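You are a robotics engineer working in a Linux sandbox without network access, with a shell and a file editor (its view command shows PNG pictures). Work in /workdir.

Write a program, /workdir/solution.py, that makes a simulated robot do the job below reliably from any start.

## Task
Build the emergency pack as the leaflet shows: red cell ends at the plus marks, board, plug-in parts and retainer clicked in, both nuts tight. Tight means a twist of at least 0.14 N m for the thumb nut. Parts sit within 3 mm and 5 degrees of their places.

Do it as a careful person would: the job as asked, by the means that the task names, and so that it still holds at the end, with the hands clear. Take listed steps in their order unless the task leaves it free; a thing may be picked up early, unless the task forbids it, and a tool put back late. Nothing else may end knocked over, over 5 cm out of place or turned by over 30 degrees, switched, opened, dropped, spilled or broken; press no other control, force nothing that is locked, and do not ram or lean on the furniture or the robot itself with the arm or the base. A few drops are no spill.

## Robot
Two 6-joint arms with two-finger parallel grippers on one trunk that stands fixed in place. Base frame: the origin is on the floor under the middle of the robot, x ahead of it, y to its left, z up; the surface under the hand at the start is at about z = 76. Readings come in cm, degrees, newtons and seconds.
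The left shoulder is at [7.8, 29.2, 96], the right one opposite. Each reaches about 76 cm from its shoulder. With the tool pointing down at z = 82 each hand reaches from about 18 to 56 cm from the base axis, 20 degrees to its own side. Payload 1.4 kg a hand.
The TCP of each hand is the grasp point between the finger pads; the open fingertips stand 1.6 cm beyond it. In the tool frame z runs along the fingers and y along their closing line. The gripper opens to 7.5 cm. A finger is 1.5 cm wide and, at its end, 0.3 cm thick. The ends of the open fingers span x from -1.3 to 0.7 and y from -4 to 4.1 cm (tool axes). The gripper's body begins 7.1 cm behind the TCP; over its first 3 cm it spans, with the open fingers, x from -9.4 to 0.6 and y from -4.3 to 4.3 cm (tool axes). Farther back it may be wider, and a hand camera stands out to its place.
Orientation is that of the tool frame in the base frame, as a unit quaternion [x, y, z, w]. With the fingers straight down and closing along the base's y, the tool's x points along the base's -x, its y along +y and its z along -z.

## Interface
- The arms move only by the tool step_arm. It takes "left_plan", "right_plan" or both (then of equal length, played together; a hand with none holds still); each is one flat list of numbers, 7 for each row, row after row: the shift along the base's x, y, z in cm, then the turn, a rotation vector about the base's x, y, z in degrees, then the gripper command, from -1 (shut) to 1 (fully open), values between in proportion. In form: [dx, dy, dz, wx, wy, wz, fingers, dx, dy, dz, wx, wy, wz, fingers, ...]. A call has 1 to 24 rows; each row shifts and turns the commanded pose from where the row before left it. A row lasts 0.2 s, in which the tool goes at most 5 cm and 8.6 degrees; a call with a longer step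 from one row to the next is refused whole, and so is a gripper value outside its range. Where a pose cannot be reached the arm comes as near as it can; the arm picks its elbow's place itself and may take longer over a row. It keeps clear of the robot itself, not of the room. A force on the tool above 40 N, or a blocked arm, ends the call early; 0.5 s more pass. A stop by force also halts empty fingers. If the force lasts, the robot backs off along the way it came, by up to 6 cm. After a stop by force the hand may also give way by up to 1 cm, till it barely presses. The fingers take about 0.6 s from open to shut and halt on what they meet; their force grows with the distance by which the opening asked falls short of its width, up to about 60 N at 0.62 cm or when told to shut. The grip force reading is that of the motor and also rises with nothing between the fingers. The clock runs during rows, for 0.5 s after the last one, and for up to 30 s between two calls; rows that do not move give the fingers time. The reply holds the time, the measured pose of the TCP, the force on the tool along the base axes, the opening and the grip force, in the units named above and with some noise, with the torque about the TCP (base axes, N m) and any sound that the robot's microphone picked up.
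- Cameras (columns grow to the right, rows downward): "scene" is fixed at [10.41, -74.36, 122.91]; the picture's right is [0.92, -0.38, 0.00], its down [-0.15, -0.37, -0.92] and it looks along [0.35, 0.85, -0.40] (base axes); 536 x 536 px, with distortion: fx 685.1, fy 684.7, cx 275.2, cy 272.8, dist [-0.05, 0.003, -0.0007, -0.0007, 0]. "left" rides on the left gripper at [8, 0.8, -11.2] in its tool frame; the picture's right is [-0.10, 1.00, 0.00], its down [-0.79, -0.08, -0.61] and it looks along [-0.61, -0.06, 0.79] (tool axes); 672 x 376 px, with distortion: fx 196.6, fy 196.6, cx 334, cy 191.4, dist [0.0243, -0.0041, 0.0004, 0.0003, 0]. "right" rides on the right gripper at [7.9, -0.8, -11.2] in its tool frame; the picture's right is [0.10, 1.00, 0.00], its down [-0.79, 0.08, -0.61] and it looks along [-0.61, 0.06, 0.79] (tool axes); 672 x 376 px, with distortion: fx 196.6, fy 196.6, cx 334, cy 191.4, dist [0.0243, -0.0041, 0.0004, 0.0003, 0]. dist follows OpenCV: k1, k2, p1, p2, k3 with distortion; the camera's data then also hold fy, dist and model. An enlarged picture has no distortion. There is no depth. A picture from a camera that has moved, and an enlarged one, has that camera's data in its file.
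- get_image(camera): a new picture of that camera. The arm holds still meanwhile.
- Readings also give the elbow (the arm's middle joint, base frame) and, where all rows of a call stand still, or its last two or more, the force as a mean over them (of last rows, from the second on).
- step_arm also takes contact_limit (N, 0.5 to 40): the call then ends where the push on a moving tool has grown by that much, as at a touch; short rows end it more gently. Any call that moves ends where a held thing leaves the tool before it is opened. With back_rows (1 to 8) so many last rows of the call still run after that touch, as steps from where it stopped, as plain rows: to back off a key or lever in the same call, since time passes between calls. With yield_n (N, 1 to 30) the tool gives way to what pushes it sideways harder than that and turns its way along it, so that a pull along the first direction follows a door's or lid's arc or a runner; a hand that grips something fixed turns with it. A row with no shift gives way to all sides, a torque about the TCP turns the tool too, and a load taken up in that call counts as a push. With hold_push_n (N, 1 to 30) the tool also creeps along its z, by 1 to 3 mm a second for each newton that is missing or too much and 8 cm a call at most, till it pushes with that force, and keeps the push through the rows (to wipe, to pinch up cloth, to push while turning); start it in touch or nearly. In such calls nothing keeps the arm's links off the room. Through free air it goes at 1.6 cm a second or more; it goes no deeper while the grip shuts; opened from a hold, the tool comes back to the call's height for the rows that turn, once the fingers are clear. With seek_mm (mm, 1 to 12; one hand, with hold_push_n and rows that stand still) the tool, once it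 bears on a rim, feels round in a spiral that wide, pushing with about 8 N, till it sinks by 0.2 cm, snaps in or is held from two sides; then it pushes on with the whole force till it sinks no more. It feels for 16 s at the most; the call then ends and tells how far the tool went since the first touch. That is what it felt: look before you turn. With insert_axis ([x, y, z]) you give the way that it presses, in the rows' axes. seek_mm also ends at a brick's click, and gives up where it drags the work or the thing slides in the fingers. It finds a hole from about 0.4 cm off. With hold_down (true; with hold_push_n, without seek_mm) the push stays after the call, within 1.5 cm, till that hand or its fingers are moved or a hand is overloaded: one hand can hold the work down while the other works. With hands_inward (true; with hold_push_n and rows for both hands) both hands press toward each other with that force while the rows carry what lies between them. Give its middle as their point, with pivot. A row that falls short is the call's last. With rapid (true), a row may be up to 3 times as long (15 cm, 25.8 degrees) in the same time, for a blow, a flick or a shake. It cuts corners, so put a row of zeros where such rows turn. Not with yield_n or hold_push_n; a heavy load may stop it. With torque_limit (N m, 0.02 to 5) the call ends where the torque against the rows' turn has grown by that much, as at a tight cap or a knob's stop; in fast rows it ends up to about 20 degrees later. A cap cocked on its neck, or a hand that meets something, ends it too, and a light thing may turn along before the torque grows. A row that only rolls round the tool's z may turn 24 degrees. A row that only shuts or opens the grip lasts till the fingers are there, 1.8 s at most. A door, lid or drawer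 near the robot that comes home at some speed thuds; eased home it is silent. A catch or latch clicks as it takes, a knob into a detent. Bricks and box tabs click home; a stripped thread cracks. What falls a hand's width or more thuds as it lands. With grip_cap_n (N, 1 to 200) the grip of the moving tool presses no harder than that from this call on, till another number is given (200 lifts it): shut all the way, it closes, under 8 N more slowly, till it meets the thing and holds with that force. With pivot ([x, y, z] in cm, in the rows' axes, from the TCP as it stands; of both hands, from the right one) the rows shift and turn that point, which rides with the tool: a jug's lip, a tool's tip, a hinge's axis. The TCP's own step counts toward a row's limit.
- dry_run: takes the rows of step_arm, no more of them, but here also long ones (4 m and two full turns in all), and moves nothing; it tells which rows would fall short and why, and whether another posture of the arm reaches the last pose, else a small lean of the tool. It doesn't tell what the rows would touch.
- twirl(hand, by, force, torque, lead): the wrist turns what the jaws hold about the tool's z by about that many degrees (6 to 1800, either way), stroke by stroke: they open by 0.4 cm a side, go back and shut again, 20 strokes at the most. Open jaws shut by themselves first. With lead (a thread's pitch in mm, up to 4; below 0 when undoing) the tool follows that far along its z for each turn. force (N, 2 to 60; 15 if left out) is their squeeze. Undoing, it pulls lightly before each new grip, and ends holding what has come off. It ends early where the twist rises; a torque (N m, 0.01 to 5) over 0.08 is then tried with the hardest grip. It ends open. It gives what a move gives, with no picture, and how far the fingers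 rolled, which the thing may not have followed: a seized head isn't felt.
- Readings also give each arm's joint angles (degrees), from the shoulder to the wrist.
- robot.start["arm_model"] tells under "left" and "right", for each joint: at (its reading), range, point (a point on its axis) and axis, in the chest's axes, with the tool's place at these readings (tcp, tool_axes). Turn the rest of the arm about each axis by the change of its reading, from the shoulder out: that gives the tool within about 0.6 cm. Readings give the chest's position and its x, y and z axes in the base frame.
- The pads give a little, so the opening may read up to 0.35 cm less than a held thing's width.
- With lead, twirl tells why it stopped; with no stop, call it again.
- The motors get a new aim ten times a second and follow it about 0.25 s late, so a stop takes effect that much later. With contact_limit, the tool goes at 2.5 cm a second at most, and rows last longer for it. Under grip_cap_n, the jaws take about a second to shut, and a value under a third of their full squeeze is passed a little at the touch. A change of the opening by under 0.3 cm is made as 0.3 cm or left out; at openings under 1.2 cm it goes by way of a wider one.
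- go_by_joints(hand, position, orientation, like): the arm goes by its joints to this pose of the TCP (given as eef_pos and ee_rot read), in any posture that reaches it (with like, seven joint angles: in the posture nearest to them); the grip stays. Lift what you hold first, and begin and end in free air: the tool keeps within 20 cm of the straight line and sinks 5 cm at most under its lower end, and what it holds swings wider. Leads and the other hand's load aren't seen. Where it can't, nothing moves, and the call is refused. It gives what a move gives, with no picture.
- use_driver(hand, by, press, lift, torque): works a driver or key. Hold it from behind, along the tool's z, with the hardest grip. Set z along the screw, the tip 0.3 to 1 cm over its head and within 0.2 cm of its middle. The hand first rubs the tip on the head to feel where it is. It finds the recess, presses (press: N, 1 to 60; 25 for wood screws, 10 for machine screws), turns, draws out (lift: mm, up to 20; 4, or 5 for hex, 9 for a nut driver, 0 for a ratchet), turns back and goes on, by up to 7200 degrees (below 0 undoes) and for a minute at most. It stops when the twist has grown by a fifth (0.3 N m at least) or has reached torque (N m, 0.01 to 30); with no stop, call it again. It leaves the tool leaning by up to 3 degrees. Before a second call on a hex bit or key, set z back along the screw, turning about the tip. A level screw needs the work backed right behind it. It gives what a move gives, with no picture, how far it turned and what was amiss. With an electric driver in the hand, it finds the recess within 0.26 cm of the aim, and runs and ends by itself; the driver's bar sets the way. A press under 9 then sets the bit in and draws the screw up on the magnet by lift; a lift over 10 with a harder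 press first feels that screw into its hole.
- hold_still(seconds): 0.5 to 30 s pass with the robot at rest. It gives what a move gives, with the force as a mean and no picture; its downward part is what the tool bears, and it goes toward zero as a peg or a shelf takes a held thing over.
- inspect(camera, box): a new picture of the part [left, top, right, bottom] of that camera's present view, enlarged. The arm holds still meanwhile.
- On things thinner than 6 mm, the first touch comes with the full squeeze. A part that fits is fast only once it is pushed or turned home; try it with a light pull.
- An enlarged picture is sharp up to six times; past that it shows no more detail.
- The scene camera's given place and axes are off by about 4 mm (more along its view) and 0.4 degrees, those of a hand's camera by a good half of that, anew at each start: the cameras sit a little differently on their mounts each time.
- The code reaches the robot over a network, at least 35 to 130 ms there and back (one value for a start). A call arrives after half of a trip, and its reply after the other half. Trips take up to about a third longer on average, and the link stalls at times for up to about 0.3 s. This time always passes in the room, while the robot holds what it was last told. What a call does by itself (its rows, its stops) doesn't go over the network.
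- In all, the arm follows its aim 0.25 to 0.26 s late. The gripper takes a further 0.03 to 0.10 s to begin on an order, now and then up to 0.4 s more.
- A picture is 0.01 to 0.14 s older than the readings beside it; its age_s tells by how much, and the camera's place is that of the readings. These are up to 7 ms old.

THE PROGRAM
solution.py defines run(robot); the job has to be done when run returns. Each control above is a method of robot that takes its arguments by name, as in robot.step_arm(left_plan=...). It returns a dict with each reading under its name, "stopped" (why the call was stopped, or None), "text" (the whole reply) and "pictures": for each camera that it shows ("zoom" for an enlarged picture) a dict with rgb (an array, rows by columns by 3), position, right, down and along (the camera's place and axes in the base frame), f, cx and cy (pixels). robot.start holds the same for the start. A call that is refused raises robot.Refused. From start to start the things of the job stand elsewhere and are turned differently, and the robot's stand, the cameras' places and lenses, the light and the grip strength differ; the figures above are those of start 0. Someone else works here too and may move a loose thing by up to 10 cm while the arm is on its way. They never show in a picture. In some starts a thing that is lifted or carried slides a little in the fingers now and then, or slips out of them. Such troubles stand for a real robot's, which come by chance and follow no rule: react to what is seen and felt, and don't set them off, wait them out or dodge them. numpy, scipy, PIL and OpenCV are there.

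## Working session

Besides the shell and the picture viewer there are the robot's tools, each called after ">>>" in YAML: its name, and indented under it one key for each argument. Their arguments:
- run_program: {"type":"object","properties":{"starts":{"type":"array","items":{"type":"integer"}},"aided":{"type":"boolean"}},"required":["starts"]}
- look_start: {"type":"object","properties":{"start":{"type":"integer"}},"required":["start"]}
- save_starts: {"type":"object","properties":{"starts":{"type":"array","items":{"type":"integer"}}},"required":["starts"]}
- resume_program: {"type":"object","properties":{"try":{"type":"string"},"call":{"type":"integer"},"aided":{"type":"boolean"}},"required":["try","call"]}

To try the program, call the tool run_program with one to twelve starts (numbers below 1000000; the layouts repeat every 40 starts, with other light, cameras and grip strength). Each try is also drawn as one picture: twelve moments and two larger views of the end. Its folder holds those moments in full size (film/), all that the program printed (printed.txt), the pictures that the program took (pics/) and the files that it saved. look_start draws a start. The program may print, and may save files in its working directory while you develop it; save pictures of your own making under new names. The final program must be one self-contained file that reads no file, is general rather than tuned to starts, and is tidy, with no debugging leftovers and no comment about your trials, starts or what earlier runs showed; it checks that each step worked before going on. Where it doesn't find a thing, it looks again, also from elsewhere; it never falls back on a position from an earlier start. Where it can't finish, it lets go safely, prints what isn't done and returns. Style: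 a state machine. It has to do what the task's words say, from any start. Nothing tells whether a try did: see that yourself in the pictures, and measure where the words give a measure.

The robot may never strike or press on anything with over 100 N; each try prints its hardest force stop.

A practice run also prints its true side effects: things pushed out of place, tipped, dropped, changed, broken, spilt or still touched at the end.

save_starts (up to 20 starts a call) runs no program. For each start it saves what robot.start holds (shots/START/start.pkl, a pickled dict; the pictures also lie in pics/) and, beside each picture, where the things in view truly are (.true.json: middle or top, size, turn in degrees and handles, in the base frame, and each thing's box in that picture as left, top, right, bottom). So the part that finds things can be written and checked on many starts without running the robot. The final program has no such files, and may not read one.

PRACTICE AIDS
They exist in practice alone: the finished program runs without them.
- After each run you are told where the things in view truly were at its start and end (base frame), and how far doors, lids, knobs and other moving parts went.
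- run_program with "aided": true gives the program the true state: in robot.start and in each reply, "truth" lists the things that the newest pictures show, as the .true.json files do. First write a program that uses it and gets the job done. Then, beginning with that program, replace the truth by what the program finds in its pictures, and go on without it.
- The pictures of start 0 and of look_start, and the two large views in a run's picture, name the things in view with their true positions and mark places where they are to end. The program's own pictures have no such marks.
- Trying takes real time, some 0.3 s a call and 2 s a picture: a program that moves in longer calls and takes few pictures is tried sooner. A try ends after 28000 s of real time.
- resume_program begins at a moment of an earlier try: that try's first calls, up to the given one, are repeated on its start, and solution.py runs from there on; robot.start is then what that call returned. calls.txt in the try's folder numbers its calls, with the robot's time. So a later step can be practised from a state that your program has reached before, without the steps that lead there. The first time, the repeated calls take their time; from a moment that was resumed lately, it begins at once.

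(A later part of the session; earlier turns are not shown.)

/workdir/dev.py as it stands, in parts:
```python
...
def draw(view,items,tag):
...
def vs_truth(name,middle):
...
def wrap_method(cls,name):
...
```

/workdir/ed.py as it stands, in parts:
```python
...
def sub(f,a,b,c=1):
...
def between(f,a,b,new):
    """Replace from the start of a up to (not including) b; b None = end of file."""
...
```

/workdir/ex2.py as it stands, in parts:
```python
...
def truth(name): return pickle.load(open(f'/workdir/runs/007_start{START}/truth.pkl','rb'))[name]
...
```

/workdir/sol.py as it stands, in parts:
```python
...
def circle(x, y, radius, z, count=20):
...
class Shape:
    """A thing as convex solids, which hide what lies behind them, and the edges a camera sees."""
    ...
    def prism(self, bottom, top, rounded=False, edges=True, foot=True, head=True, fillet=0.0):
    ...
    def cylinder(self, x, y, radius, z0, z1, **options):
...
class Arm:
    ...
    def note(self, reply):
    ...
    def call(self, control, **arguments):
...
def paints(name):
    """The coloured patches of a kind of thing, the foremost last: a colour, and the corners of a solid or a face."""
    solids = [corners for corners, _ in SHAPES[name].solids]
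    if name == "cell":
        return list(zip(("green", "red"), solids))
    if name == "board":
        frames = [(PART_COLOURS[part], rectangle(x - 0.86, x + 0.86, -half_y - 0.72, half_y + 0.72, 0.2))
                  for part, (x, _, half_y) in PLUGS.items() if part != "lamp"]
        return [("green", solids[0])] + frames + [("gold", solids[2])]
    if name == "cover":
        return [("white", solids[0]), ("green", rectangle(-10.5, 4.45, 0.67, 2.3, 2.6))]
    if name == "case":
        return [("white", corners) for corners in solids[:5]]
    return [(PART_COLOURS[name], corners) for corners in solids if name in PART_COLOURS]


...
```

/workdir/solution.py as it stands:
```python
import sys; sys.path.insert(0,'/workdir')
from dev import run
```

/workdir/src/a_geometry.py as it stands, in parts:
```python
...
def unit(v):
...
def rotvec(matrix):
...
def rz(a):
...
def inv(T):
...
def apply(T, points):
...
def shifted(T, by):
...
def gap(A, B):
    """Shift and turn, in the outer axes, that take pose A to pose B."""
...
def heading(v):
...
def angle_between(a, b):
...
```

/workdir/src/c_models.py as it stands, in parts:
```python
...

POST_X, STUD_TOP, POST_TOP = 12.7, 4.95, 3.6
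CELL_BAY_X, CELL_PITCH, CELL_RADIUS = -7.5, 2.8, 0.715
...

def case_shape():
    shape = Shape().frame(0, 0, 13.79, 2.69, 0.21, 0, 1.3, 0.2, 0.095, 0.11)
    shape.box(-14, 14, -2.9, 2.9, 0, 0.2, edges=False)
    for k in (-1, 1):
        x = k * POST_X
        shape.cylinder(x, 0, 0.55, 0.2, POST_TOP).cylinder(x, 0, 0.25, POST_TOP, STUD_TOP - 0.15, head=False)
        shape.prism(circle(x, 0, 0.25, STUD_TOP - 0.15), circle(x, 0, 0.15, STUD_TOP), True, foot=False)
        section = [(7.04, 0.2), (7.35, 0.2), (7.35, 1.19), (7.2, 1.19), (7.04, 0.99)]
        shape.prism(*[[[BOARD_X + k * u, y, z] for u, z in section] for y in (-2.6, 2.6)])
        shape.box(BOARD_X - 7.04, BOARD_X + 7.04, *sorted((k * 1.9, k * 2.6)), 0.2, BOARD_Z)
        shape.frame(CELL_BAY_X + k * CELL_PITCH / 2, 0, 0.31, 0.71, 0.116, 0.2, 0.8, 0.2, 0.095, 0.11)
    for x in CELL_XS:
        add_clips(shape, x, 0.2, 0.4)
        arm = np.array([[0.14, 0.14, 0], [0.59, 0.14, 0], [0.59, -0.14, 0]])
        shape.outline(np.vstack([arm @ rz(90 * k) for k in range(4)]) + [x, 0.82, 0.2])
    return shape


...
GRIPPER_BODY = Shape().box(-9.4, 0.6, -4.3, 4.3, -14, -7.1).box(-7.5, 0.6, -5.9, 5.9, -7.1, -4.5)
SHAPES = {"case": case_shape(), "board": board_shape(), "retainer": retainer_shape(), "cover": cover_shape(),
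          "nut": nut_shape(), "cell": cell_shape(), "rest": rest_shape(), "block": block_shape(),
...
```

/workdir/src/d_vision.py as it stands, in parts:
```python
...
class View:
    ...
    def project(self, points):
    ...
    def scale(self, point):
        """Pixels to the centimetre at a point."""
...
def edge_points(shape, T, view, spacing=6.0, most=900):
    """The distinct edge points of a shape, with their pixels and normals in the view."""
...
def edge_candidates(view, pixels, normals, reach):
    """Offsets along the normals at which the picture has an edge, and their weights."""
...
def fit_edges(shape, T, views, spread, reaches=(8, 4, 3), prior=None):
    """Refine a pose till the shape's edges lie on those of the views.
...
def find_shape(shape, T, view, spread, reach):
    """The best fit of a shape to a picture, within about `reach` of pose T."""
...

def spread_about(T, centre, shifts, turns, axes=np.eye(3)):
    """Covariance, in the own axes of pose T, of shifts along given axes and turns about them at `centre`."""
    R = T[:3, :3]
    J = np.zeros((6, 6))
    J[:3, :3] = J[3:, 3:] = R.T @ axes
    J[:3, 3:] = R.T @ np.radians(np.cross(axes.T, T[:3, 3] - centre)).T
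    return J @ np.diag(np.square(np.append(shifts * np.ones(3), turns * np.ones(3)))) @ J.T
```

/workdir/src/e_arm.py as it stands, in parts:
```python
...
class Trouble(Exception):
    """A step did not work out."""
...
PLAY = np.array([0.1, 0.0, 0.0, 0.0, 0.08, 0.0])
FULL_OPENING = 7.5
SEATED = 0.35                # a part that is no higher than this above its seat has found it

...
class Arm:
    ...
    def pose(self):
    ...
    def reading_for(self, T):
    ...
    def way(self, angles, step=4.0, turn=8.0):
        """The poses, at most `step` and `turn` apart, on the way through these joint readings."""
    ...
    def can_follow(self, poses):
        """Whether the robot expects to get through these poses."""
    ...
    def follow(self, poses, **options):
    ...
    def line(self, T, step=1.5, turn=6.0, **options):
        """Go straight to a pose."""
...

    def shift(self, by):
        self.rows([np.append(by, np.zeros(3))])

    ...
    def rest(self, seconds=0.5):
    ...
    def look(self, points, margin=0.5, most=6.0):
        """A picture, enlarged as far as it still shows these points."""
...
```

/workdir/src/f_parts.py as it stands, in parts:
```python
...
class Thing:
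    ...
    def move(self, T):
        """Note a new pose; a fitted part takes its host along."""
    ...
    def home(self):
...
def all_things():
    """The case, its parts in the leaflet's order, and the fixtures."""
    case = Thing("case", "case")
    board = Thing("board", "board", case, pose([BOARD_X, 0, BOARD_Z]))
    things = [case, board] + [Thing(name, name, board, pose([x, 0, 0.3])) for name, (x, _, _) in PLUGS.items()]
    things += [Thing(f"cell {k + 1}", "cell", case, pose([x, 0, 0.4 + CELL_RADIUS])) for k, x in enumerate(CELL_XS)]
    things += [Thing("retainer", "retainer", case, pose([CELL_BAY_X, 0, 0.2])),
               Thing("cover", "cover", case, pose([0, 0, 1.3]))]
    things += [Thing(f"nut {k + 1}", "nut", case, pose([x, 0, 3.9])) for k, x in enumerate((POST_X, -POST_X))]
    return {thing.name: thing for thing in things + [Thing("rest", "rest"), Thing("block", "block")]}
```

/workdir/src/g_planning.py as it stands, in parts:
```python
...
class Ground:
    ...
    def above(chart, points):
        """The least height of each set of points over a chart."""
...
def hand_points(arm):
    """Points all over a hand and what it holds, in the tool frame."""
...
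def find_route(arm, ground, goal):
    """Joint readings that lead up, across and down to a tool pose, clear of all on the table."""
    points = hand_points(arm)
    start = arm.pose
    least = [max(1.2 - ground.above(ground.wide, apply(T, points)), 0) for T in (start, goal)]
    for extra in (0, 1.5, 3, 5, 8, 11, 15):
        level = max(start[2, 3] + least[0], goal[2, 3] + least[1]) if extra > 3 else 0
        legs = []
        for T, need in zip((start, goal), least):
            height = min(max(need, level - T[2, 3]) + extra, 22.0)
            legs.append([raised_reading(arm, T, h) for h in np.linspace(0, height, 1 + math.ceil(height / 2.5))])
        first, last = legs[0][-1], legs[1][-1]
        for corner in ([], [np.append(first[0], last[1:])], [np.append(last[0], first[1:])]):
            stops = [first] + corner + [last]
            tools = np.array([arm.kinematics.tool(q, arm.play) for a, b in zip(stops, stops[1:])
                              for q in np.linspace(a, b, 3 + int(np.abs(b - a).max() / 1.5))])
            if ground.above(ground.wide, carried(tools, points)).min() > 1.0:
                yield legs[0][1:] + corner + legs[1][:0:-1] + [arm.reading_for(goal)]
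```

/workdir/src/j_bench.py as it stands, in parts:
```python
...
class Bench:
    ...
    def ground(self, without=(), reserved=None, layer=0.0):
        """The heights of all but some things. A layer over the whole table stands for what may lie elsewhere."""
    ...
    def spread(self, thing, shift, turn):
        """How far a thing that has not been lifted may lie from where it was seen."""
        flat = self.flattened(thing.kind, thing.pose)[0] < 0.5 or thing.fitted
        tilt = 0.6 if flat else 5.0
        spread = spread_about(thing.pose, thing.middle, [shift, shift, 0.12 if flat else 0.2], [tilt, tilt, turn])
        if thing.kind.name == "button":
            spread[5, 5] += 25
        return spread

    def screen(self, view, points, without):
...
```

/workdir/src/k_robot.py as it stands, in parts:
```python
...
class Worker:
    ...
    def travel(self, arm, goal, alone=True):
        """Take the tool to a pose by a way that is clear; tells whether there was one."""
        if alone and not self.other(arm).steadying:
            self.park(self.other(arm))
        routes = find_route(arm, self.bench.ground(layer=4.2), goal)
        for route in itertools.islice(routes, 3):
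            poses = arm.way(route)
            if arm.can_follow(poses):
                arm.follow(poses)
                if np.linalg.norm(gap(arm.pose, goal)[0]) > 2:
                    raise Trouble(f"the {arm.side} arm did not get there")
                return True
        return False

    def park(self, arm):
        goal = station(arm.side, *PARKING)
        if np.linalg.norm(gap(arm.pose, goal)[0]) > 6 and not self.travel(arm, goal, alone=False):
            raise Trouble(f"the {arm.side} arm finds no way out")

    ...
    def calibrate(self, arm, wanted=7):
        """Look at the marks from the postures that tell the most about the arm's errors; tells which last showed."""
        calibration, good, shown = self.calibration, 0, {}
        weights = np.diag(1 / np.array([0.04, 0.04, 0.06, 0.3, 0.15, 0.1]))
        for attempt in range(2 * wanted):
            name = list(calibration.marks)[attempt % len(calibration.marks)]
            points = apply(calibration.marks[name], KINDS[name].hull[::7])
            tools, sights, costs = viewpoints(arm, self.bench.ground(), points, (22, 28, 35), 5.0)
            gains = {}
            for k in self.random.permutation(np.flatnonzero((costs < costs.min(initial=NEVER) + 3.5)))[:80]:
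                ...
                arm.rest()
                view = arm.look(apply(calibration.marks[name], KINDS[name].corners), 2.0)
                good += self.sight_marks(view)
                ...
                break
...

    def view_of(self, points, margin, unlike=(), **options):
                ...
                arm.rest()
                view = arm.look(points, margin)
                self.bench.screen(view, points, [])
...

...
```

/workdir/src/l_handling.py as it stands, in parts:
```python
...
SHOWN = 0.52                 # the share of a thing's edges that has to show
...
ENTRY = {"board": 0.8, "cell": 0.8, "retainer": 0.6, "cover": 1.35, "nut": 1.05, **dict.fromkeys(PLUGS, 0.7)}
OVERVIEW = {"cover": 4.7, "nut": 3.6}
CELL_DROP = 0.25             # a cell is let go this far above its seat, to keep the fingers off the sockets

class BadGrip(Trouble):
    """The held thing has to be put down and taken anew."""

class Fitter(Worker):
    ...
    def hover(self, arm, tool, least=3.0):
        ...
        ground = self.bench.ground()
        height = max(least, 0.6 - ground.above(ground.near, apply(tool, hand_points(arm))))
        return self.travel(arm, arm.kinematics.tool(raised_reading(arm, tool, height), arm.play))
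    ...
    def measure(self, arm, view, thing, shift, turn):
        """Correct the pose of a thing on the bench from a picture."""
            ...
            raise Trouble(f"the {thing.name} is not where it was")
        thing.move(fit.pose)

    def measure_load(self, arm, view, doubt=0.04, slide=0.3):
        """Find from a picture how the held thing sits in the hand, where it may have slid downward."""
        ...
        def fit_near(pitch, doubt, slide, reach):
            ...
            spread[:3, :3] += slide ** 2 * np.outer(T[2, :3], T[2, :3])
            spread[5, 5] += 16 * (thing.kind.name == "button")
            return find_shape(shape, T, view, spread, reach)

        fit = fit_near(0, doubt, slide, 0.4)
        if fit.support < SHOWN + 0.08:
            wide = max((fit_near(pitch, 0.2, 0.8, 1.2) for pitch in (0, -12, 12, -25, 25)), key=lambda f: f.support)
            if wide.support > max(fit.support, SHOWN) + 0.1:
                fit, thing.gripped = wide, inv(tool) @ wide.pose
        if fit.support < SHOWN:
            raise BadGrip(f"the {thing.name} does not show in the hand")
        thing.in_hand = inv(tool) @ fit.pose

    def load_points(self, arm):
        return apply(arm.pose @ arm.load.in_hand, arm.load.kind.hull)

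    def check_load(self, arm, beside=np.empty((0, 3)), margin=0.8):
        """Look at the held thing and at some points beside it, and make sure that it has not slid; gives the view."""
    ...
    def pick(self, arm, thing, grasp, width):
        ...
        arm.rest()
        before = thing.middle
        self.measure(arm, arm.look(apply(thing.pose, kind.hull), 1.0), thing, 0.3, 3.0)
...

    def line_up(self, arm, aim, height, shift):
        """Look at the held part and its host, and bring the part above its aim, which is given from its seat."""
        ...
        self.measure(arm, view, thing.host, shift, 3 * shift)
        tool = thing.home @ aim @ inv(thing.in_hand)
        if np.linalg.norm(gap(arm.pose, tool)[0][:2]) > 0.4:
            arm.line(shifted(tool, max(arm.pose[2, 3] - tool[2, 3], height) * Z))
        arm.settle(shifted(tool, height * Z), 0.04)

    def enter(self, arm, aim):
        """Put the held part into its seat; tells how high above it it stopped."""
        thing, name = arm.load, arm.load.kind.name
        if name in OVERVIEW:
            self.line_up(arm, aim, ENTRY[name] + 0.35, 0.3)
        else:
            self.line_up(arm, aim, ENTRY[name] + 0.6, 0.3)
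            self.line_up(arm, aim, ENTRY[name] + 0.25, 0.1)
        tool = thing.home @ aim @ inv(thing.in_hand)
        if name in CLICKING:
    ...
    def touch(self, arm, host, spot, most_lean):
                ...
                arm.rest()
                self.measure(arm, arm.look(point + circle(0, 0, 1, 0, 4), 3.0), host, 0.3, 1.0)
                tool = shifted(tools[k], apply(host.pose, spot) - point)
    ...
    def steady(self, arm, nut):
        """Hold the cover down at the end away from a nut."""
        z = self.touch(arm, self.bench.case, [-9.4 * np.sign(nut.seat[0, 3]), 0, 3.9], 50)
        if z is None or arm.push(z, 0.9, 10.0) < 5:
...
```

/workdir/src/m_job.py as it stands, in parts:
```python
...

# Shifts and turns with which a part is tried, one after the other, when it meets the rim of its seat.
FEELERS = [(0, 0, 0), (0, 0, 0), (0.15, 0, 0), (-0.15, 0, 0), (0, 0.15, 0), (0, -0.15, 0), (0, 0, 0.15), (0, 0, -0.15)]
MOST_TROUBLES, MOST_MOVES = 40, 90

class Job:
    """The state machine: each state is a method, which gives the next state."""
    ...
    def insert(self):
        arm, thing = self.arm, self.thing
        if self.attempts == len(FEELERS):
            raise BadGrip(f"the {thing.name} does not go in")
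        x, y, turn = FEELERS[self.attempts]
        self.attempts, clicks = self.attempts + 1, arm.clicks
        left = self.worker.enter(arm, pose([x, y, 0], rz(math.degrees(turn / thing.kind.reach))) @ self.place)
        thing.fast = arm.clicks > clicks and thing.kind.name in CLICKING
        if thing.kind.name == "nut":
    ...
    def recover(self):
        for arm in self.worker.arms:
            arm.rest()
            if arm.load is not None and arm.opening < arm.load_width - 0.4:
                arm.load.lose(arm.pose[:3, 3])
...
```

```bash
cd /workdir && ls runs/025_start0/dbg | tail -8; cat devlib.py | head -40; cat build.py; python3 mont.py tmp/m.jpg 2 1 runs/025_start0/dbg/160*.jpg runs/025_start0/dbg/161*.jpg
```

```text
158_held_nut1.jpg
158_held_nut1.pkl
159_case.jpg
159_case.pkl
160_held_nut1.jpg
160_held_nut1.pkl
161_case.jpg
161_case.pkl
"""Development helpers: load all src parts into one namespace."""
import glob, os
def load(ns, upto=None):
    for f in sorted(glob.glob('/workdir/src/*.py')):
        exec(compile(open(f).read(), f, 'exec'), ns)
        if upto and os.path.basename(f).startswith(upto): break

def overlay(ns, view, items, scale=2, label=None):
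    """items: (shape, pose[, colour]) drawn as dots on the view."""
    import cv2, numpy as np
    im=cv2.resize(view.rgb[:,:,::-1].copy(),None,fx=scale,fy=scale,interpolation=cv2.INTER_CUBIC)
    for it in items:
        sh,T=it[:2]; col=it[2] if len(it)>2 else (255,0,255)
        p,d=sh.points(*ns['visible_edges'](sh,T,view,4.0,3000))
        if not len(p): continue
        for u,v in (view.project(ns['apply'](T,p))+0.5)*scale-0.5:
            cv2.circle(im,(int(round(u*16)),int(round(v*16))),12,col,-1,cv2.LINE_AA,4)
    if label: cv2.putText(im,label,(5,20),0,0.6,(0,255,255),2)
    return im

def rectify(ns, view, T, z, xr, yr, ppc=60, grid=True):
    import cv2, numpy as np
    xs=np.arange(xr[0],xr[1],1/ppc); ys=np.arange(yr[1],yr[0],-1/ppc)
    P=np.stack(list(np.meshgrid(xs,ys))+[np.full((len(ys),len(xs)),z)],-1)
    uv=view.project(ns['apply'](T,P)).astype(np.float32)
    im=cv2.remap(view.rgb[:,:,::-1].copy(),uv,None,cv2.INTER_CUBIC)
    if grid:
        for x in range(int(np.ceil(xr[0])),int(xr[1])+1):
            u=int(round((x-xr[0])*ppc)); cv2.putText(im,str(x),(u+2,12),0,0.4,(0,255,255),1)
            for y in range(int(np.ceil(yr[0])),int(yr[1])+1):
                v=int(round((yr[1]-y)*ppc)); cv2.drawMarker(im,(u,v),(0,255,255),cv2.MARKER_CROSS,7,1)
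        for y in range(int(np.ceil(yr[0])),int(yr[1])+1): cv2.putText(im,str(y),(2,int(round((yr[1]-y)*ppc))-2),0,0.4,(0,255,255),1)
    return im
"""Concatenate src into sol.py (for development) or solution.py (with 'final')."""
import glob,sys,os
text=''.join(open(f).read() for f in sorted(glob.glob('/workdir/src/*.py')))
compile(text,'sol.py','exec')
open('/workdir/sol.tmp','w').write(text); os.replace('/workdir/sol.tmp','/workdir/sol.py')
open('/workdir/solution.py','w').write(text if 'final' in sys.argv else "import sys; sys.path.insert(0,'/workdir')\nfrom dev import run\n")
print(len(text.splitlines()),'lines')
```

View /workdir/tmp/m.jpg

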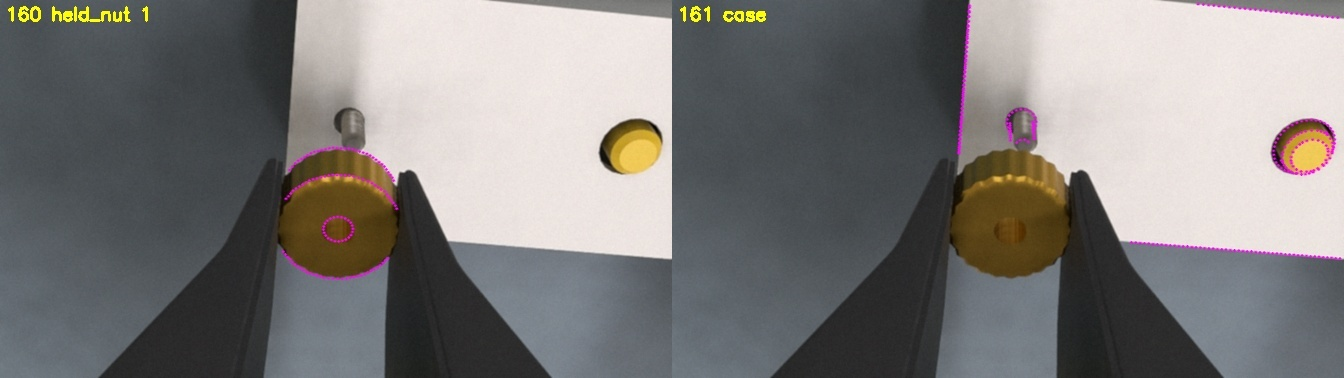

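```bash
cd /workdir && cat > tmp/e.py <<'EOF'
from ed import *
# 1: run-up
sub('e_arm.py','''FULL_OPENING = 7.5
''','''RUN_UP = 6 * PLAY
FULL_OPENING = 7.5
''')
sub('e_arm.py','''    def shift(self, by):
''','''    def arrive(self, T, route):
        """Go by some joint readings to a pose, at last slowly and always from the side that settles the play."""
        self.follow(self.way(route + [self.reading_for(T) - RUN_UP]))
        if np.linalg.norm(gap(self.pose, T)[0]) > 2.5:
            raise Trouble(f"the {self.side} arm did not get there")
        self.line(T, 0.2, 0.3)

    def shift(self, by):
''')
between('k_robot.py','''        routes = find_route(''','''    def park(''','''        for route in itertools.islice(find_route(arm, self.bench.ground(layer=4.2), goal), 3):
            if arm.can_follow(arm.way(route + [arm.reading_for(goal)])):
                arm.arrive(goal, route)
                return True
        return False

''')
sub('g_planning.py','''legs[1][:0:-1] + [arm.reading_for(goal)]''','''legs[1][:0:-1]''')
sub('k_robot.py','''                arm.rest()
                view = arm.look(apply(calibration''','''                view = arm.look(apply(calibration''')
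sub('k_robot.py','''                arm.rest()
                view = arm.look(points, margin)''','''                view = arm.look(points, margin)''')
sub('l_handling.py','''        arm.rest()
        before = thing.middle''','''        before = thing.middle''')
sub('l_handling.py','''                arm.rest()
                self.measure(arm, arm.look(point +''','''                self.measure(arm, arm.look(point +''')
sub('l_handling.py','''ground.above(ground.near, apply(tool, hand_points(arm)))''','''ground.above(ground.wide, apply(tool, hand_points(arm)))''')
sub('l_handling.py','''        if np.linalg.norm(gap(arm.pose, tool)[0][:2]) > 0.4:
            arm.line(shifted(tool, max(arm.pose[2, 3] - tool[2, 3], height) * Z))
''','''        if np.linalg.norm(gap(arm.pose, tool)[0][:2]) > 0.8:
            arm.arrive(shifted(tool, max(arm.pose[2, 3] - tool[2, 3], height) * Z), [])
''')
# 2 and 3
sub('d_vision.py','''def spread_about(''','''def find_spin(shape, T, view):
    """The pose of a round thing with a square foot, spun as far as the view shows the foot's edges."""
    along = unit(np.diff(view.project(apply(T, [0 * Z, Z])), axis=0)[0])

    def score(spin):
        points, pixels, normals = edge_points(shape, T @ pose(rotation=rz(spin)), view, 1.5, 3000)
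        foot = points[:, 2] < shape.round_from
        if foot.sum() < 3:
            return 0.0
        offsets, weights = edge_candidates(view, pixels[foot], normals[foot], 4)
        errors = offsets - np.linspace(-2, 2, 9)[:, None, None] * (normals[foot] @ along)[:, None]
        return ((weights * np.exp(-0.5 * (errors / 0.7) ** 2)).max(2) - 0.4).sum(1).max()

    spins = np.arange(-45, 45, 1.5)
    scores = ndimage.gaussian_filter1d([score(spin) for spin in spins], 1.0, mode="wrap")
    return T @ pose(rotation=rz(spins[scores.argmax()] * (scores.max() > 3.5)))


def spread_about(''')
sub('l_handling.py','''        thing.move(fit.pose)

''','''        thing.move(find_spin(thing.kind.shape, fit.pose, view) if thing.name == "button" else fit.pose)

''')
between('l_handling.py','''            spread[5, 5] += 16''','''    def load_points''','''            return find_shape(shape, T, view, spread, reach)

        fit = fit_near(0, doubt, slide, 0.4)
        if fit.support < SHOWN + 0.08:
            wide = max((fit_near(pitch, 0.2, 0.8, 1.2) for pitch in (0, -12, 12, -25, 25)), key=lambda f: f.support)
            if wide.support > max(fit.support, SHOWN) + 0.1:
                apart = np.subtract(*(view.project(apply(f.pose, thing.kind.hull)) for f in (fit, wide)))
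                if np.abs(apart).max() > 0.25 * view.scale(pinch):
                    fit, thing.gripped = wide, inv(tool) @ wide.pose
            elif fit.support < SHOWN:
                raise BadGrip(f"the {thing.name} does not show in the hand")
        spin = inv(fit.pose) @ find_spin(shape, fit.pose, view) if thing.name == "button" else np.eye(4)
        thing.in_hand, thing.gripped = inv(tool) @ fit.pose @ spin, thing.gripped @ spin

''')
sub('j_bench.py','''        spread = spread_about(thing.pose, thing.middle, [shift, shift, 0.12 if flat else 0.2], [tilt, tilt, turn])
        if thing.kind.name == "button":
            spread[5, 5] += 25
        return spread
''','''        return spread_about(thing.pose, thing.middle, [shift, shift, 0.12 if flat else 0.2], [tilt, tilt, turn])
''')
sub('m_job.py','''# Shifts and turns with which a part is tried, one after the other, when it meets the rim of its seat.
FEELERS = [(0, 0, 0), (0, 0, 0), (0.15, 0, 0), (-0.15, 0, 0), (0, 0.15, 0), (0, -0.15, 0), (0, 0, 0.15), (0, 0, -0.15)]
''','''''')
sub('m_job.py','''        if self.attempts == len(FEELERS):
            raise BadGrip(f"the {thing.name} does not go in")
        x, y, turn = FEELERS[self.attempts]
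        self.attempts, clicks = self.attempts + 1, arm.clicks
        left = self.worker.enter(arm, pose([x, y, 0], rz(math.degrees(turn / thing.kind.reach))) @ self.place)
''','''        offsets = feelers(thing.kind)
        if self.attempts == len(offsets):
            raise BadGrip(f"the {thing.name} does not go in")
        self.attempts, clicks = self.attempts + 1, arm.clicks
        left = self.worker.enter(arm, offsets[self.attempts - 1] @ self.place)
''')
sub('l_handling.py','''class BadGrip(Trouble):''','''def feelers(kind):
    """The offsets with which a part is tried, one after the other, when it meets the rim of its seat."""
    shifts = [pose(0.15 * axis) for axis in (X, -X, Y, -Y)]
    turns = [pose(rotation=rz(k * min(math.degrees(0.15 / kind.reach), 10))) for k in (1, -1) if kind.name != "nut"]
    return [np.eye(4)] * 2 + (turns + shifts if kind.name == "button" else shifts + turns)


class BadGrip(Trouble):''')
# 4
sub('c_models.py','''def case_shape():''','''def add_stud(shape, x, foot, tip):
    shape.cylinder(x, 0, 0.25, foot, tip - 0.15, head=False, foot=False)
    return shape.prism(circle(x, 0, 0.25, tip - 0.15), circle(x, 0, 0.15, tip), True, foot=False)


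def case_shape():''')
sub('c_models.py','''        x = k * POST_X
        shape.cylinder(x, 0, 0.55, 0.2, POST_TOP).cylinder(x, 0, 0.25, POST_TOP, STUD_TOP - 0.15, head=False)
        shape.prism(circle(x, 0, 0.25, STUD_TOP - 0.15), circle(x, 0, 0.15, STUD_TOP), True, foot=False)
''','''        add_stud(shape.cylinder(k * POST_X, 0, 0.55, 0.2, POST_TOP), k * POST_X, POST_TOP, STUD_TOP)
''')
sub('c_models.py','''POST_X, STUD_TOP, POST_TOP = 12.7, 4.95, 3.6''','''POST_X, STUD_TOP, POST_TOP, COVER_TOP = 12.7, 4.95, 3.6, 3.9''')
sub('c_models.py','''SHAPES = {"case"''','''STUD = add_stud(Shape(), 0, 0.3, STUD_TOP - COVER_TOP)
SHAPES = {"case"''')
sub('f_parts.py','''pose([x, 0, 3.9])''','''pose([x, 0, COVER_TOP])''')
sub('l_handling.py','''0, 3.9], 50)''','''0, COVER_TOP], 50)''')
sub('l_handling.py','''"nut": 3.6}''','''"nut": 4.2}''')
sub('l_handling.py','''    def line_up(self, arm, aim, height, shift):''','''    def measure_stud(self, view, nut):
        """Correct a nut's seat by its stud, which may stand off the middle of the cover's hole."""
        case = self.bench.case.pose
        T = case @ pose([math.copysign(POST_X, nut.seat[0, 3]), 0, COVER_TOP])
        fit = fit_edges(STUD, T, [view], [0.1, 0.1, 0.02, 0.1, 0.1, 0.1], (8, 4, 3))
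        if fit.support > SHOWN:
            nut.seat = pose(apply(inv(case), fit.pose[:3, 3]))

    def line_up(self, arm, aim, height, shift):''')
sub('l_handling.py','''        tool = thing.home @ aim @ inv(thing.in_hand)
        if np.linalg''','''        if thing.kind.name == "nut" and self.load_points(arm)[:, 2].min() > thing.home[2, 3] + 3:
            self.measure_stud(view, thing)
        tool = thing.home @ aim @ inv(thing.in_hand)
        if np.linalg''')
sub('l_handling.py','''        if name in OVERVIEW:
            self.line_up(arm, aim, ENTRY[name] + 0.35, 0.3)
        else:
            self.line_up(arm, aim, ENTRY[name] + 0.6, 0.3)
            self.line_up(arm, aim, ENTRY[name] + 0.25, 0.1)
''','''        if name == "cover":
            self.line_up(arm, aim, ENTRY[name] + 0.35, 0.3)
        else:
            self.line_up(arm, aim, ENTRY[name] + 0.6, 0.3)
            self.line_up(arm, aim, ENTRY[name] + 0.25, 0.1)
''')
EOF
PYTHONPATH=. python3 tmp/e.py; head -30 src/a_geometry.py; python3 build.py
cat >> hooks.py <<'EOF'
@wrap_method(Fitter,'measure_stud')
def _(f,self,view,nut):
    f(self,view,nut); n=draw(view,[(STUD,nut.home)],'stud'); log('   ',n,'stud',nut.seat[:3,3])
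_sp=sol.find_spin
def _spin(shape,T,view):
    U=_sp(shape,T,view); log('      spin',round(rotvec(inv(T)@U)[2],1),'up %.2f'%U[2,2],'yaw',round(heading(U[:,0]),1)); return U
sol.find_spin=_spin
EOF
cat > tmp/h.py <<'EOF'
def screw(self):
    arm,nut=self.arm,self.thing
    def st(tag):
        T=arm.pose@nut.in_hand; log('  ',tag,'nut',apply(inv(nut.home),T[:3,3]),'tilt',round(angle_between(T[:3,2],Z),1),'F',arm.force,'q',arm.q.round(1),'o',arm.opening, vs_truth('nut',apply(T,nut.kind.centre)))
    def pic(tag):
        v=arm.look(apply(nut.home,circle(0,0,2,1,8)),1.0); draw(v,[],tag); log('   true',[ (t['centre'],t['yaw'],t['tilt']) for t in r.truth['nut']+r.truth['case']])
    st('start'); pic('start')
    return None
Job.screw=screw
EOF
echo "{'hook':'/workdir/tmp/h.py','limit':1500,'resume':'/workdir/runs/025_start0/st/1515_CARRY.pkl'}" > cfg.txt; head -5 runs/025_start0/calls.txt; tail -3 runs/025_start0/calls.txt
```

```text
import contextlib
import copy
import enum
import functools
import itertools
import math

import cv2
import numpy as np
from scipy.spatial import cKDTree
from scipy.spatial.transform import Rotation

# ---------------------------------------------------------------- geometry
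# Lengths are in cm and angles in degrees. A pose is a 4 x 4 matrix.

TABLE_Z = 76.0
X, Y, Z = np.eye(3)


def unit(v):
    v = np.asarray(v, float)
    return v / max(np.linalg.norm(v), 1e-12)


def grid(*axes):
    return np.stack(np.meshgrid(*axes, indexing="ij"), -1).reshape(-1, len(axes)).astype(float)


def rot(vector):
    """Rotation matrix of a rotation vector."""
2642 lines
1 0.2 s dry_run
2 2.4 s step_arm
3 3.2 s step_arm
4 3.4 s inspect
5 3.8 s dry_run
1530 1665.0 s step_arm
1531 1665.8 s step_arm
1532 1666.6 s step_arm
```

```bash
cd /workdir && sed -i 's/^from scipy.spatial import cKDTree/from scipy import ndimage\nfrom scipy.spatial import cKDTree/' src/a_geometry.py && python3 build.py && cat > tmp/h.py <<'EOF'
def screw(self):
    arm,nut=self.arm,self.thing
    def st(tag):
        T=arm.pose@nut.in_hand; log('  ',tag,'nut',apply(inv(nut.home),T[:3,3]),'tilt',round(angle_between(T[:3,2],Z),1),'F',arm.force,'q',arm.q.round(1),'o',arm.opening)
    def pic(tag):
        v=arm.look(apply(nut.home,circle(0,0,2,1,8)),1.0); draw(v,[],tag); log('   true',[ (t['centre'],t['yaw'],t['tilt']) for t in r.truth['nut']+r.truth['case']])
    st('start'); pic('start')
    axis=nut.home; T0=arm.pose
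    arm.shift(-0.25*Z); st('pressed'); T0=shifted(T0,-0.2*Z)
    for a in range(20,81,20):
        arm.line(axis@pose(rotation=rz(-a))@inv(axis)@T0,1.5,8); st(f'turn {a}')
    pic('turned')
    for k in range(4): arm.shift(0.15*Z); st('pull')
    pic('pulled')
    for k in range(3): arm.shift(-0.15*Z); st('back')
    for k in range(2):
        rep=arm.note(arm.call('twirl',hand=arm.side,by=720,force=15,torque=0.2,lead=0.8)); log(rep['text'][-700:]); st('twirled'); pic('twirled')
    return None
Job.screw=screw
EOF
```

```text
2643 lines
```

>>> resume_program:
  try: "025_start0"
  call: 1515
  aided: true

```text
start 0: the program ran to its end; ended at 1809 s after 35 calls; force stops 0; side effects: em cover is still touched; picture: runs/026_start0/film.png
truly, at the start (base frame, cm): pack case middle [39.2, 5.8, 78.5], turned -90.0 degrees; battery cell middle [28.8, -13.8, 77.0], turned -136.0 degrees; battery cell middle [32.8, -20.2, 77.3], turned 76.0 degrees; battery cell middle [47.4, -28.1, 76.7], turned -54.0 degrees; pack cover middle [23.3, 9.3, 77.3], turned 94.0 degrees; control board middle [51.4, -9.4, 77.0], turned 81.0 degrees; fuse carrier middle [46.2, 42.2, 77.1], turned -42.0 degrees; current selector middle [24.9, 32.3, 76.6], turned 60.0 degrees; test button middle [51.8, 4.7, 76.5], turned -12.0 degrees; lamp terminal middle [30.6, 19.8, 76.5], turned -35.0 degrees; mains terminal middle [29.5, 31.7, 76.5], turned -156.0 degrees; cell retainer middle [38.3, 32.8, 77.5], turned 163.0 degrees; thumb nut middle [31.4, -0.1, 76.6], turned -91.0 degrees; thumb nut middle [22.3, -11.1, 76.6], turned -122.0 degrees; cell rest middle [29.9, -22.1, 76.8], turned -81.0 degrees; kitting block middle [43.8, 35.4, 76.6], turned -117.0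 degrees
truly, at the end (base frame, cm): pack case middle [38.9, 6.1, 78.5], turned -90.0 degrees; battery cell middle [38.9, 16.4, 77.2], turned -90.0 degrees; battery cell middle [38.9, 10.9, 77.2], turned -90.0 degrees; battery cell middle [38.9, 13.7, 77.2], turned -90.0 degrees; pack cover middle [38.9, 6.1, 78.7], turned -90.0 degrees; control board middle [38.9, 1.7, 77.7], turned -90.0 degrees; fuse carrier middle [38.9, 7.5, 77.9], turned 89.0 degrees; current selector middle [38.9, 5.3, 77.9], turned -90.0 degrees; test button middle [38.9, -0.3, 78.6], turned 90.0 degrees; lamp terminal middle [38.9, -2.3, 77.9], turned 90.0 degrees; mains terminal middle [38.9, -4.3, 77.9], turned 90.0 degrees; cell retainer middle [38.9, 13.6, 77.8], turned 90.0 degrees; thumb nut middle [38.9, -6.6, 81.0], turned -73.0 degrees; thumb nut middle [22.3, -11.1, 76.6], turned -122.0 degrees; cell rest middle [29.9, -22.0, 76.8], turned -81.0 degrees; kitting block middle [43.8, 35.4, 76.6], turned -117.0 degrees
```

```bash
cd /workdir; cut -c1-420 runs/026_start0/log.txt | grep -v '^left_\|^right_\|^chest' | tail -70; python3 mont.py tmp/m.jpg 3 0.75 runs/026_start0/dbg/*.jpg
```

```text
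resumed /workdir/runs/025_start0/st/1515_CARRY.pkl State.CARRY
[1515] t=1650 cpu=2 CARRY nut 1
  hover right [40.38 -6.77 81.72] lean/y (1, 90) q [31. 48. 74. 58. 90. 30.]
[1518] t=1655 cpu=2 INSERT nut 1
    1 held_nut 1 s0.71 n78 sw-0.016 moved [-0.01 -0.   -0.01] [ 0.  -0.1  0. ]
      held err [ 0.96 -0.01 -0.04] (true yaw -151.0 tilt 2)
    2 case s0.81 n85 sw0.005 moved [-0.15 -0.    0.11] [-0.3 -0.1 -0.2]
    3 stud [12.62  0.04  3.9 ]
    4 held_nut 1 s0.67 n87 sw-0.016 moved [0.   0.   0.02] [-0.1  0.6 -0. ]
      held err [ 0.99 -0.03 -0.05] (true yaw -151.0 tilt 2)
    5 case s0.89 n56 sw-0.001 moved [ 0.02 -0.01 -0.02] [0.1 0.1 0.1]
   descend 1.43:-0 1.39:0 1.20:1 1.17:2 1.15:6 1.24:1
   entered 0.94
[1531] t=1667 cpu=4 SCREW nut 1
   start nut [-0.02 -0.02  0.94] tilt 0.3 F [-2.3 -1.8  0.2] q [31.1 46.4 75.  60.9 89.5 34.9] o 2.06
   true [([31.5, -0.2, 79.5], -91.0, 0), ([27.1, -45.0, 95.0], -151.0, 1), ([39.5, -6.4, 85.0], -151.0, 2), ([39.3, -6.6, 81.7], -151.0, 1), ([22.3, -11.1, 76.6], -122.0, 0), ([39.2, 6.1, 78.5], -89.0, 0)]
   pressed nut [-0.04  0.04  0.76] tilt 0.1 F [-0.3  0.3  0.9] q [31.2 46.4 75.3 60.3 89.5 34.8] o 2.06
   turn 20 nut [-0.02  0.08  0.48] tilt 0.2 F [ 2.7  1.3 -0.9] q [29.4 44.5 79.5 58.1 89.6 53.2] o 2.06
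   turn 40 nut [-0.    0.09  0.52] tilt 0.4 F [ 1.7  0.9 -2.2] q [28.4 41.8 84.2 56.1 89.4 71.8] o 2.06
   turn 60 nut [-0.02 -0.14  0.75] tilt 0.4 F [ 3.8  3.3 -5.3] q [28.1 37.7 90.8 53.5 89.4 92.9] o 2.06
   turn 80 nut [ 0.07 -0.01  0.78] tilt 0.3 F [ 3.3  2.3 -5.8] q [ 28.3  34.7  95.6  51.3  89.4 111.5] o 2.06
   true [([31.5, -0.2, 79.5], -91.0, 0), ([27.1, -45.0, 95.0], -151.0, 1), ([39.5, -6.4, 85.0], -151.0, 2), ([39.2, -6.5, 81.4], 130.0, 1), ([22.3, -11.1, 76.6], -122.0, 0), ([39.1, 6.1, 78.6], -90.0, 1)]
   pull nut [ 0.05 -0.05  0.83] tilt 0.2 F [-0.5  1.2 -6.4] q [ 28.3  34.7  95.6  51.4  89.3 111.5] o 2.06
   pull nut [ 0.04 -0.03  0.94] tilt 0.2 F [ 0.   2.3 -6.9] q [ 28.3  34.6  95.4  51.7  89.3 111.5] o 2.06
   pull nut [ 0.03 -0.08  1.09] tilt 0.2 F [ 0.7  2.2 -6.1] q [ 28.4  34.4  95.4  51.9  89.3 111.6] o 2.06
   pull nut [-0.   -0.06  1.25] tilt 0.2 F [ 1.1  2.  -7.1] q [ 28.4  34.3  95.1  52.2  89.3 111.6] o 2.06
   true [([31.5, -0.2, 79.5], -91.0, 0), ([27.1, -45.0, 95.0], -151.0, 1), ([39.5, -6.4, 85.0], -151.0, 2), ([39.1, -6.5, 81.8], 130.0, 2), ([22.3, -11.1, 76.6], -122.0, 0), ([39.1, 6.2, 78.9], -90.0, 2)]
   back nut [-0.01 -0.06  1.23] tilt 0.2 F [ 0.7  1.4 -4.6] q [ 28.4  34.4  95.2  52.2  89.3 111.6] o 2.06
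   back nut [-0.   -0.07  1.18] tilt 0.2 F [ 1.1  0.6 -3.6] q [ 28.4  34.4  95.2  52.1  89.3 111.6] o 2.06
   back nut [-0.03 -0.1   1.08] tilt 0.2 F [ 0.5  1.1 -3.6] q [ 28.5  34.4  95.4  51.8  89.4 111.7] o 2.06
   #1547 twirl {'hand': 'right', 'by': 720, 'force': 15, 'torque': 0.2, 'lead': 0.8} F [-0.3, -0.1, -0.1] o 7.49 z 82.24 | fingers rolled: 340.0 strokes: 5
 [1.6, 0.5, 11.7]
fingers rolled: 340.0
strokes: 5
   twirled nut [ 0.06 -0.84  0.6 ] tilt 0.4 F [-0.3  -0.34 -0.61] q [28.7 35.3 95.1 51.2 89.6 98.9] o 7.49
   true [([31.5, -0.2, 79.5], -91.0, 0), ([27.1, -45.0, 95.0], -151.0, 1), ([39.5, -6.4, 85.0], -151.0, 2), ([39.0, -6.6, 81.0], 158.0, 0), ([22.3, -11.1, 76.6], -122.0, 0), ([39.0, 6.1, 78.5], -90.0, 0)]
   #1549 twirl {'hand': 'right', 'by': 720, 'force': 15, 'torque': 0.2, 'lead': 0.8} F [0.8, 0.7, -1.3] o 7.49 z 82.12 | fingers rolled: 233.0 strokes: 3
e: [-0.6, -0.1, 10.8]
fingers rolled: 233.0
strokes: 3
   twirled nut [-0.08 -0.59  0.44] tilt 0.5 F [ 0.38  0.09 -1.08] q [28.5 37.6 91.7 52.2 89.4 88. ] o 7.49
   true [([31.5, -0.2, 79.5], -91.0, 0), ([27.1, -45.0, 95.0], -151.0, 1), ([39.5, -6.4, 85.0], -151.0, 2), ([38.9, -6.6, 81.0], -73.0, 0), ([22.3, -11.1, 76.6], -122.0, 0), ([38.9, 6.1, 78.5], -90.0, 0)]
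END calls 1550 t=1809 cpu=4 real=191
```

View /workdir/tmp/m.jpg

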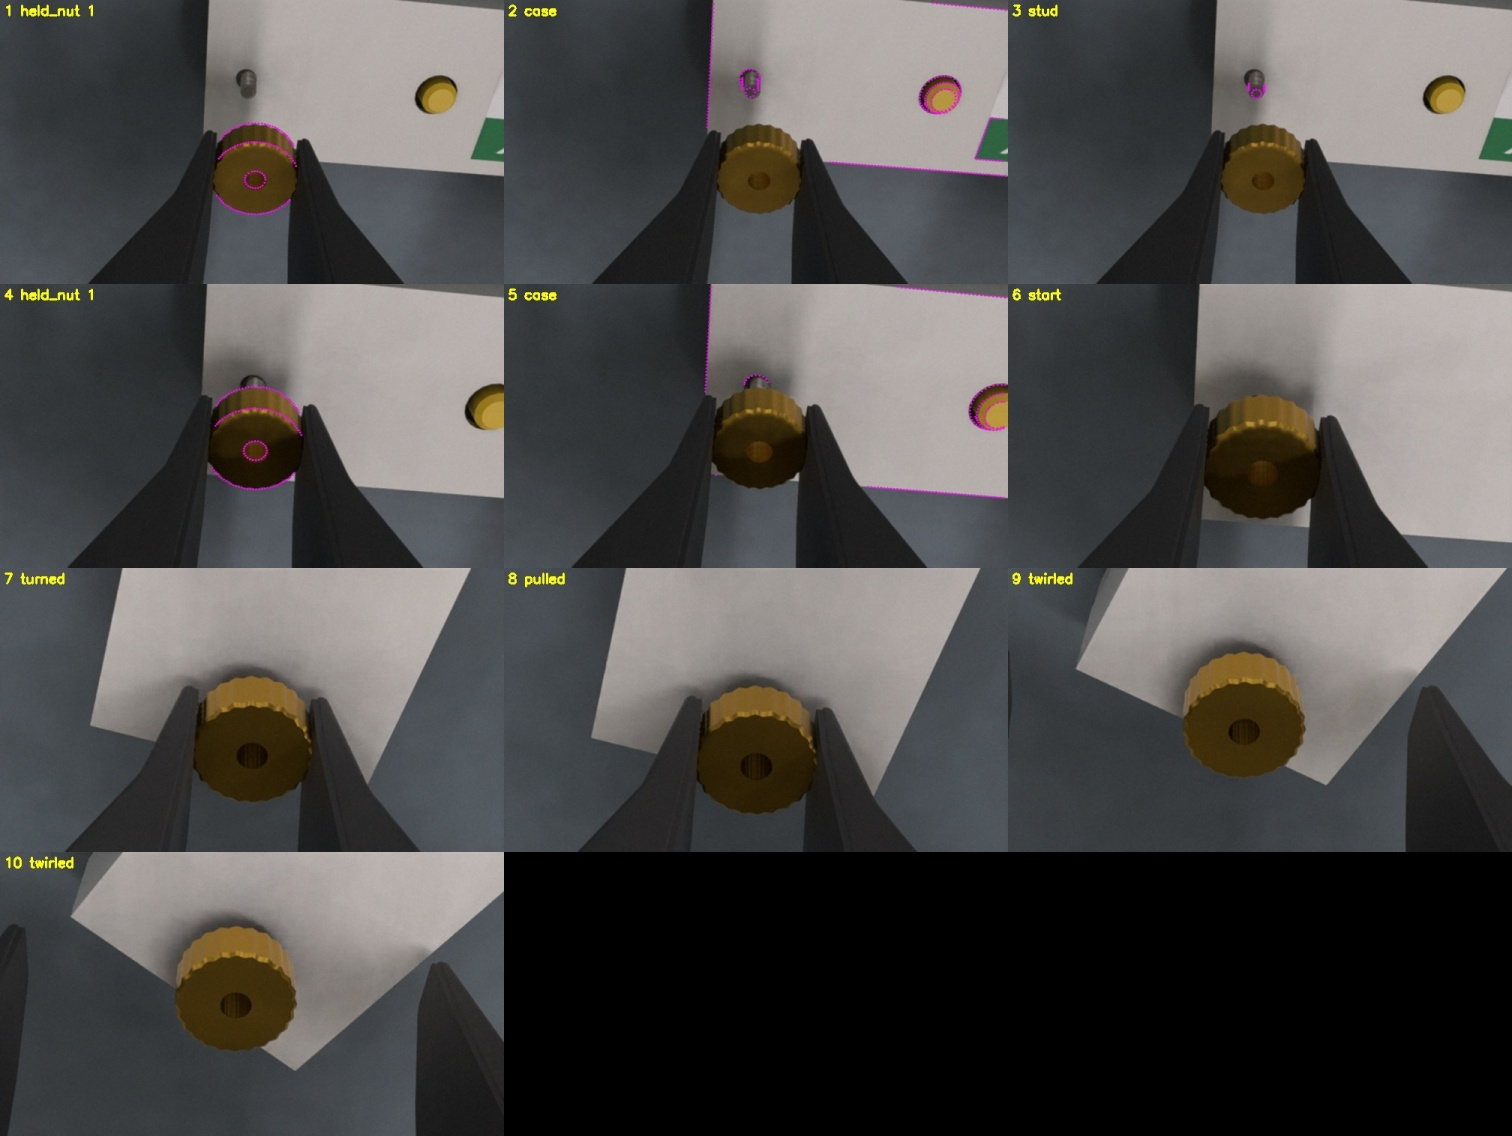

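```bash
cd /workdir && grep -n -A22 '#1547' runs/026_start0/log.txt | cut -c1-300; cat runs/026_start0/printed.txt | tail; tail -6 runs/026_start0/calls.txt; ls runs/026_start0
```

```text
31:   #1547 twirl {'hand': 'right', 'by': 720, 'force': 15, 'torque': 0.2, 'lead': 0.8} F [-0.3, -0.1, -0.1] o 7.49 z 82.24 | fingers rolled: 340.0 strokes: 5
32- [1.6, 0.5, 11.7]
33-left_mean force: [0.55, -0.21, 10.94]
34-left_ft_torque: [0.0, -0.1, 0.03]
35-left_opening: 0.28
36-left_grip_force: 0.1
37-left_joint angles: [22.0, 39.6, 0.0, 90.0, 53.7, 88.6, 2.1]
38-left_elbow: [23.5, 22.89, 116.28]
39-right_eef_pos: [38.78, -6.93, 82.24]
40-right_ee_rot: [0.575, 0.818, -0.011, -0.009]
41-right_force: [-0.3, -0.1, -0.1]
42-right_mean force: [-0.3, -0.34, -0.61]
43-right_ft_torque: [0.02, -0.03, 0.01]
44-right_opening: 7.49
45-right_grip_force: 0.1
46-right_joint angles: [28.8, 35.3, 0.0, 95.0, 51.2, 89.7, 99.0]
47-right_elbow: [21.1, -21.69, 117.49]
48-chest position: [-0.01, -0.0, 96.0]
49-chest axes: [[1.0, 0.0, 0.0001], [0.0, 1.0, 0.0001], [-0.0001, -0.0001, 1.0]]
50-fingers rolled: 340.0
51-strokes: 5
52-   twirled nut [ 0.06 -0.84  0.6 ] tilt 0.4 F [-0.3  -0.34 -0.61] q [28.7 35.3 95.1 51.2 89.6 98.9] o 7.49
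53-   true [([31.5, -0.2, 79.5], -91.0, 0), ([27.1, -45.0, 95.0], -151.0, 1), ([39.5, -6.4, 85.0], -151.0, 2), ([39.0, -6.6, 81.0], 158.0, 0), ([22.3, -11.1, 76.6], -122.0, 0), ([39.0, 6.1, 78.5], -90.0, 0)]
1545 1678.2 s step_arm
1546 1679.0 s step_arm
1547 1740.8 s twirl
1548 1740.9 s inspect
1549 1809.2 s twirl
1550 1809.4 s inspect
calls.txt
dbg
film
film.png
log.txt
pics
printed.txt
solution.py
st
```

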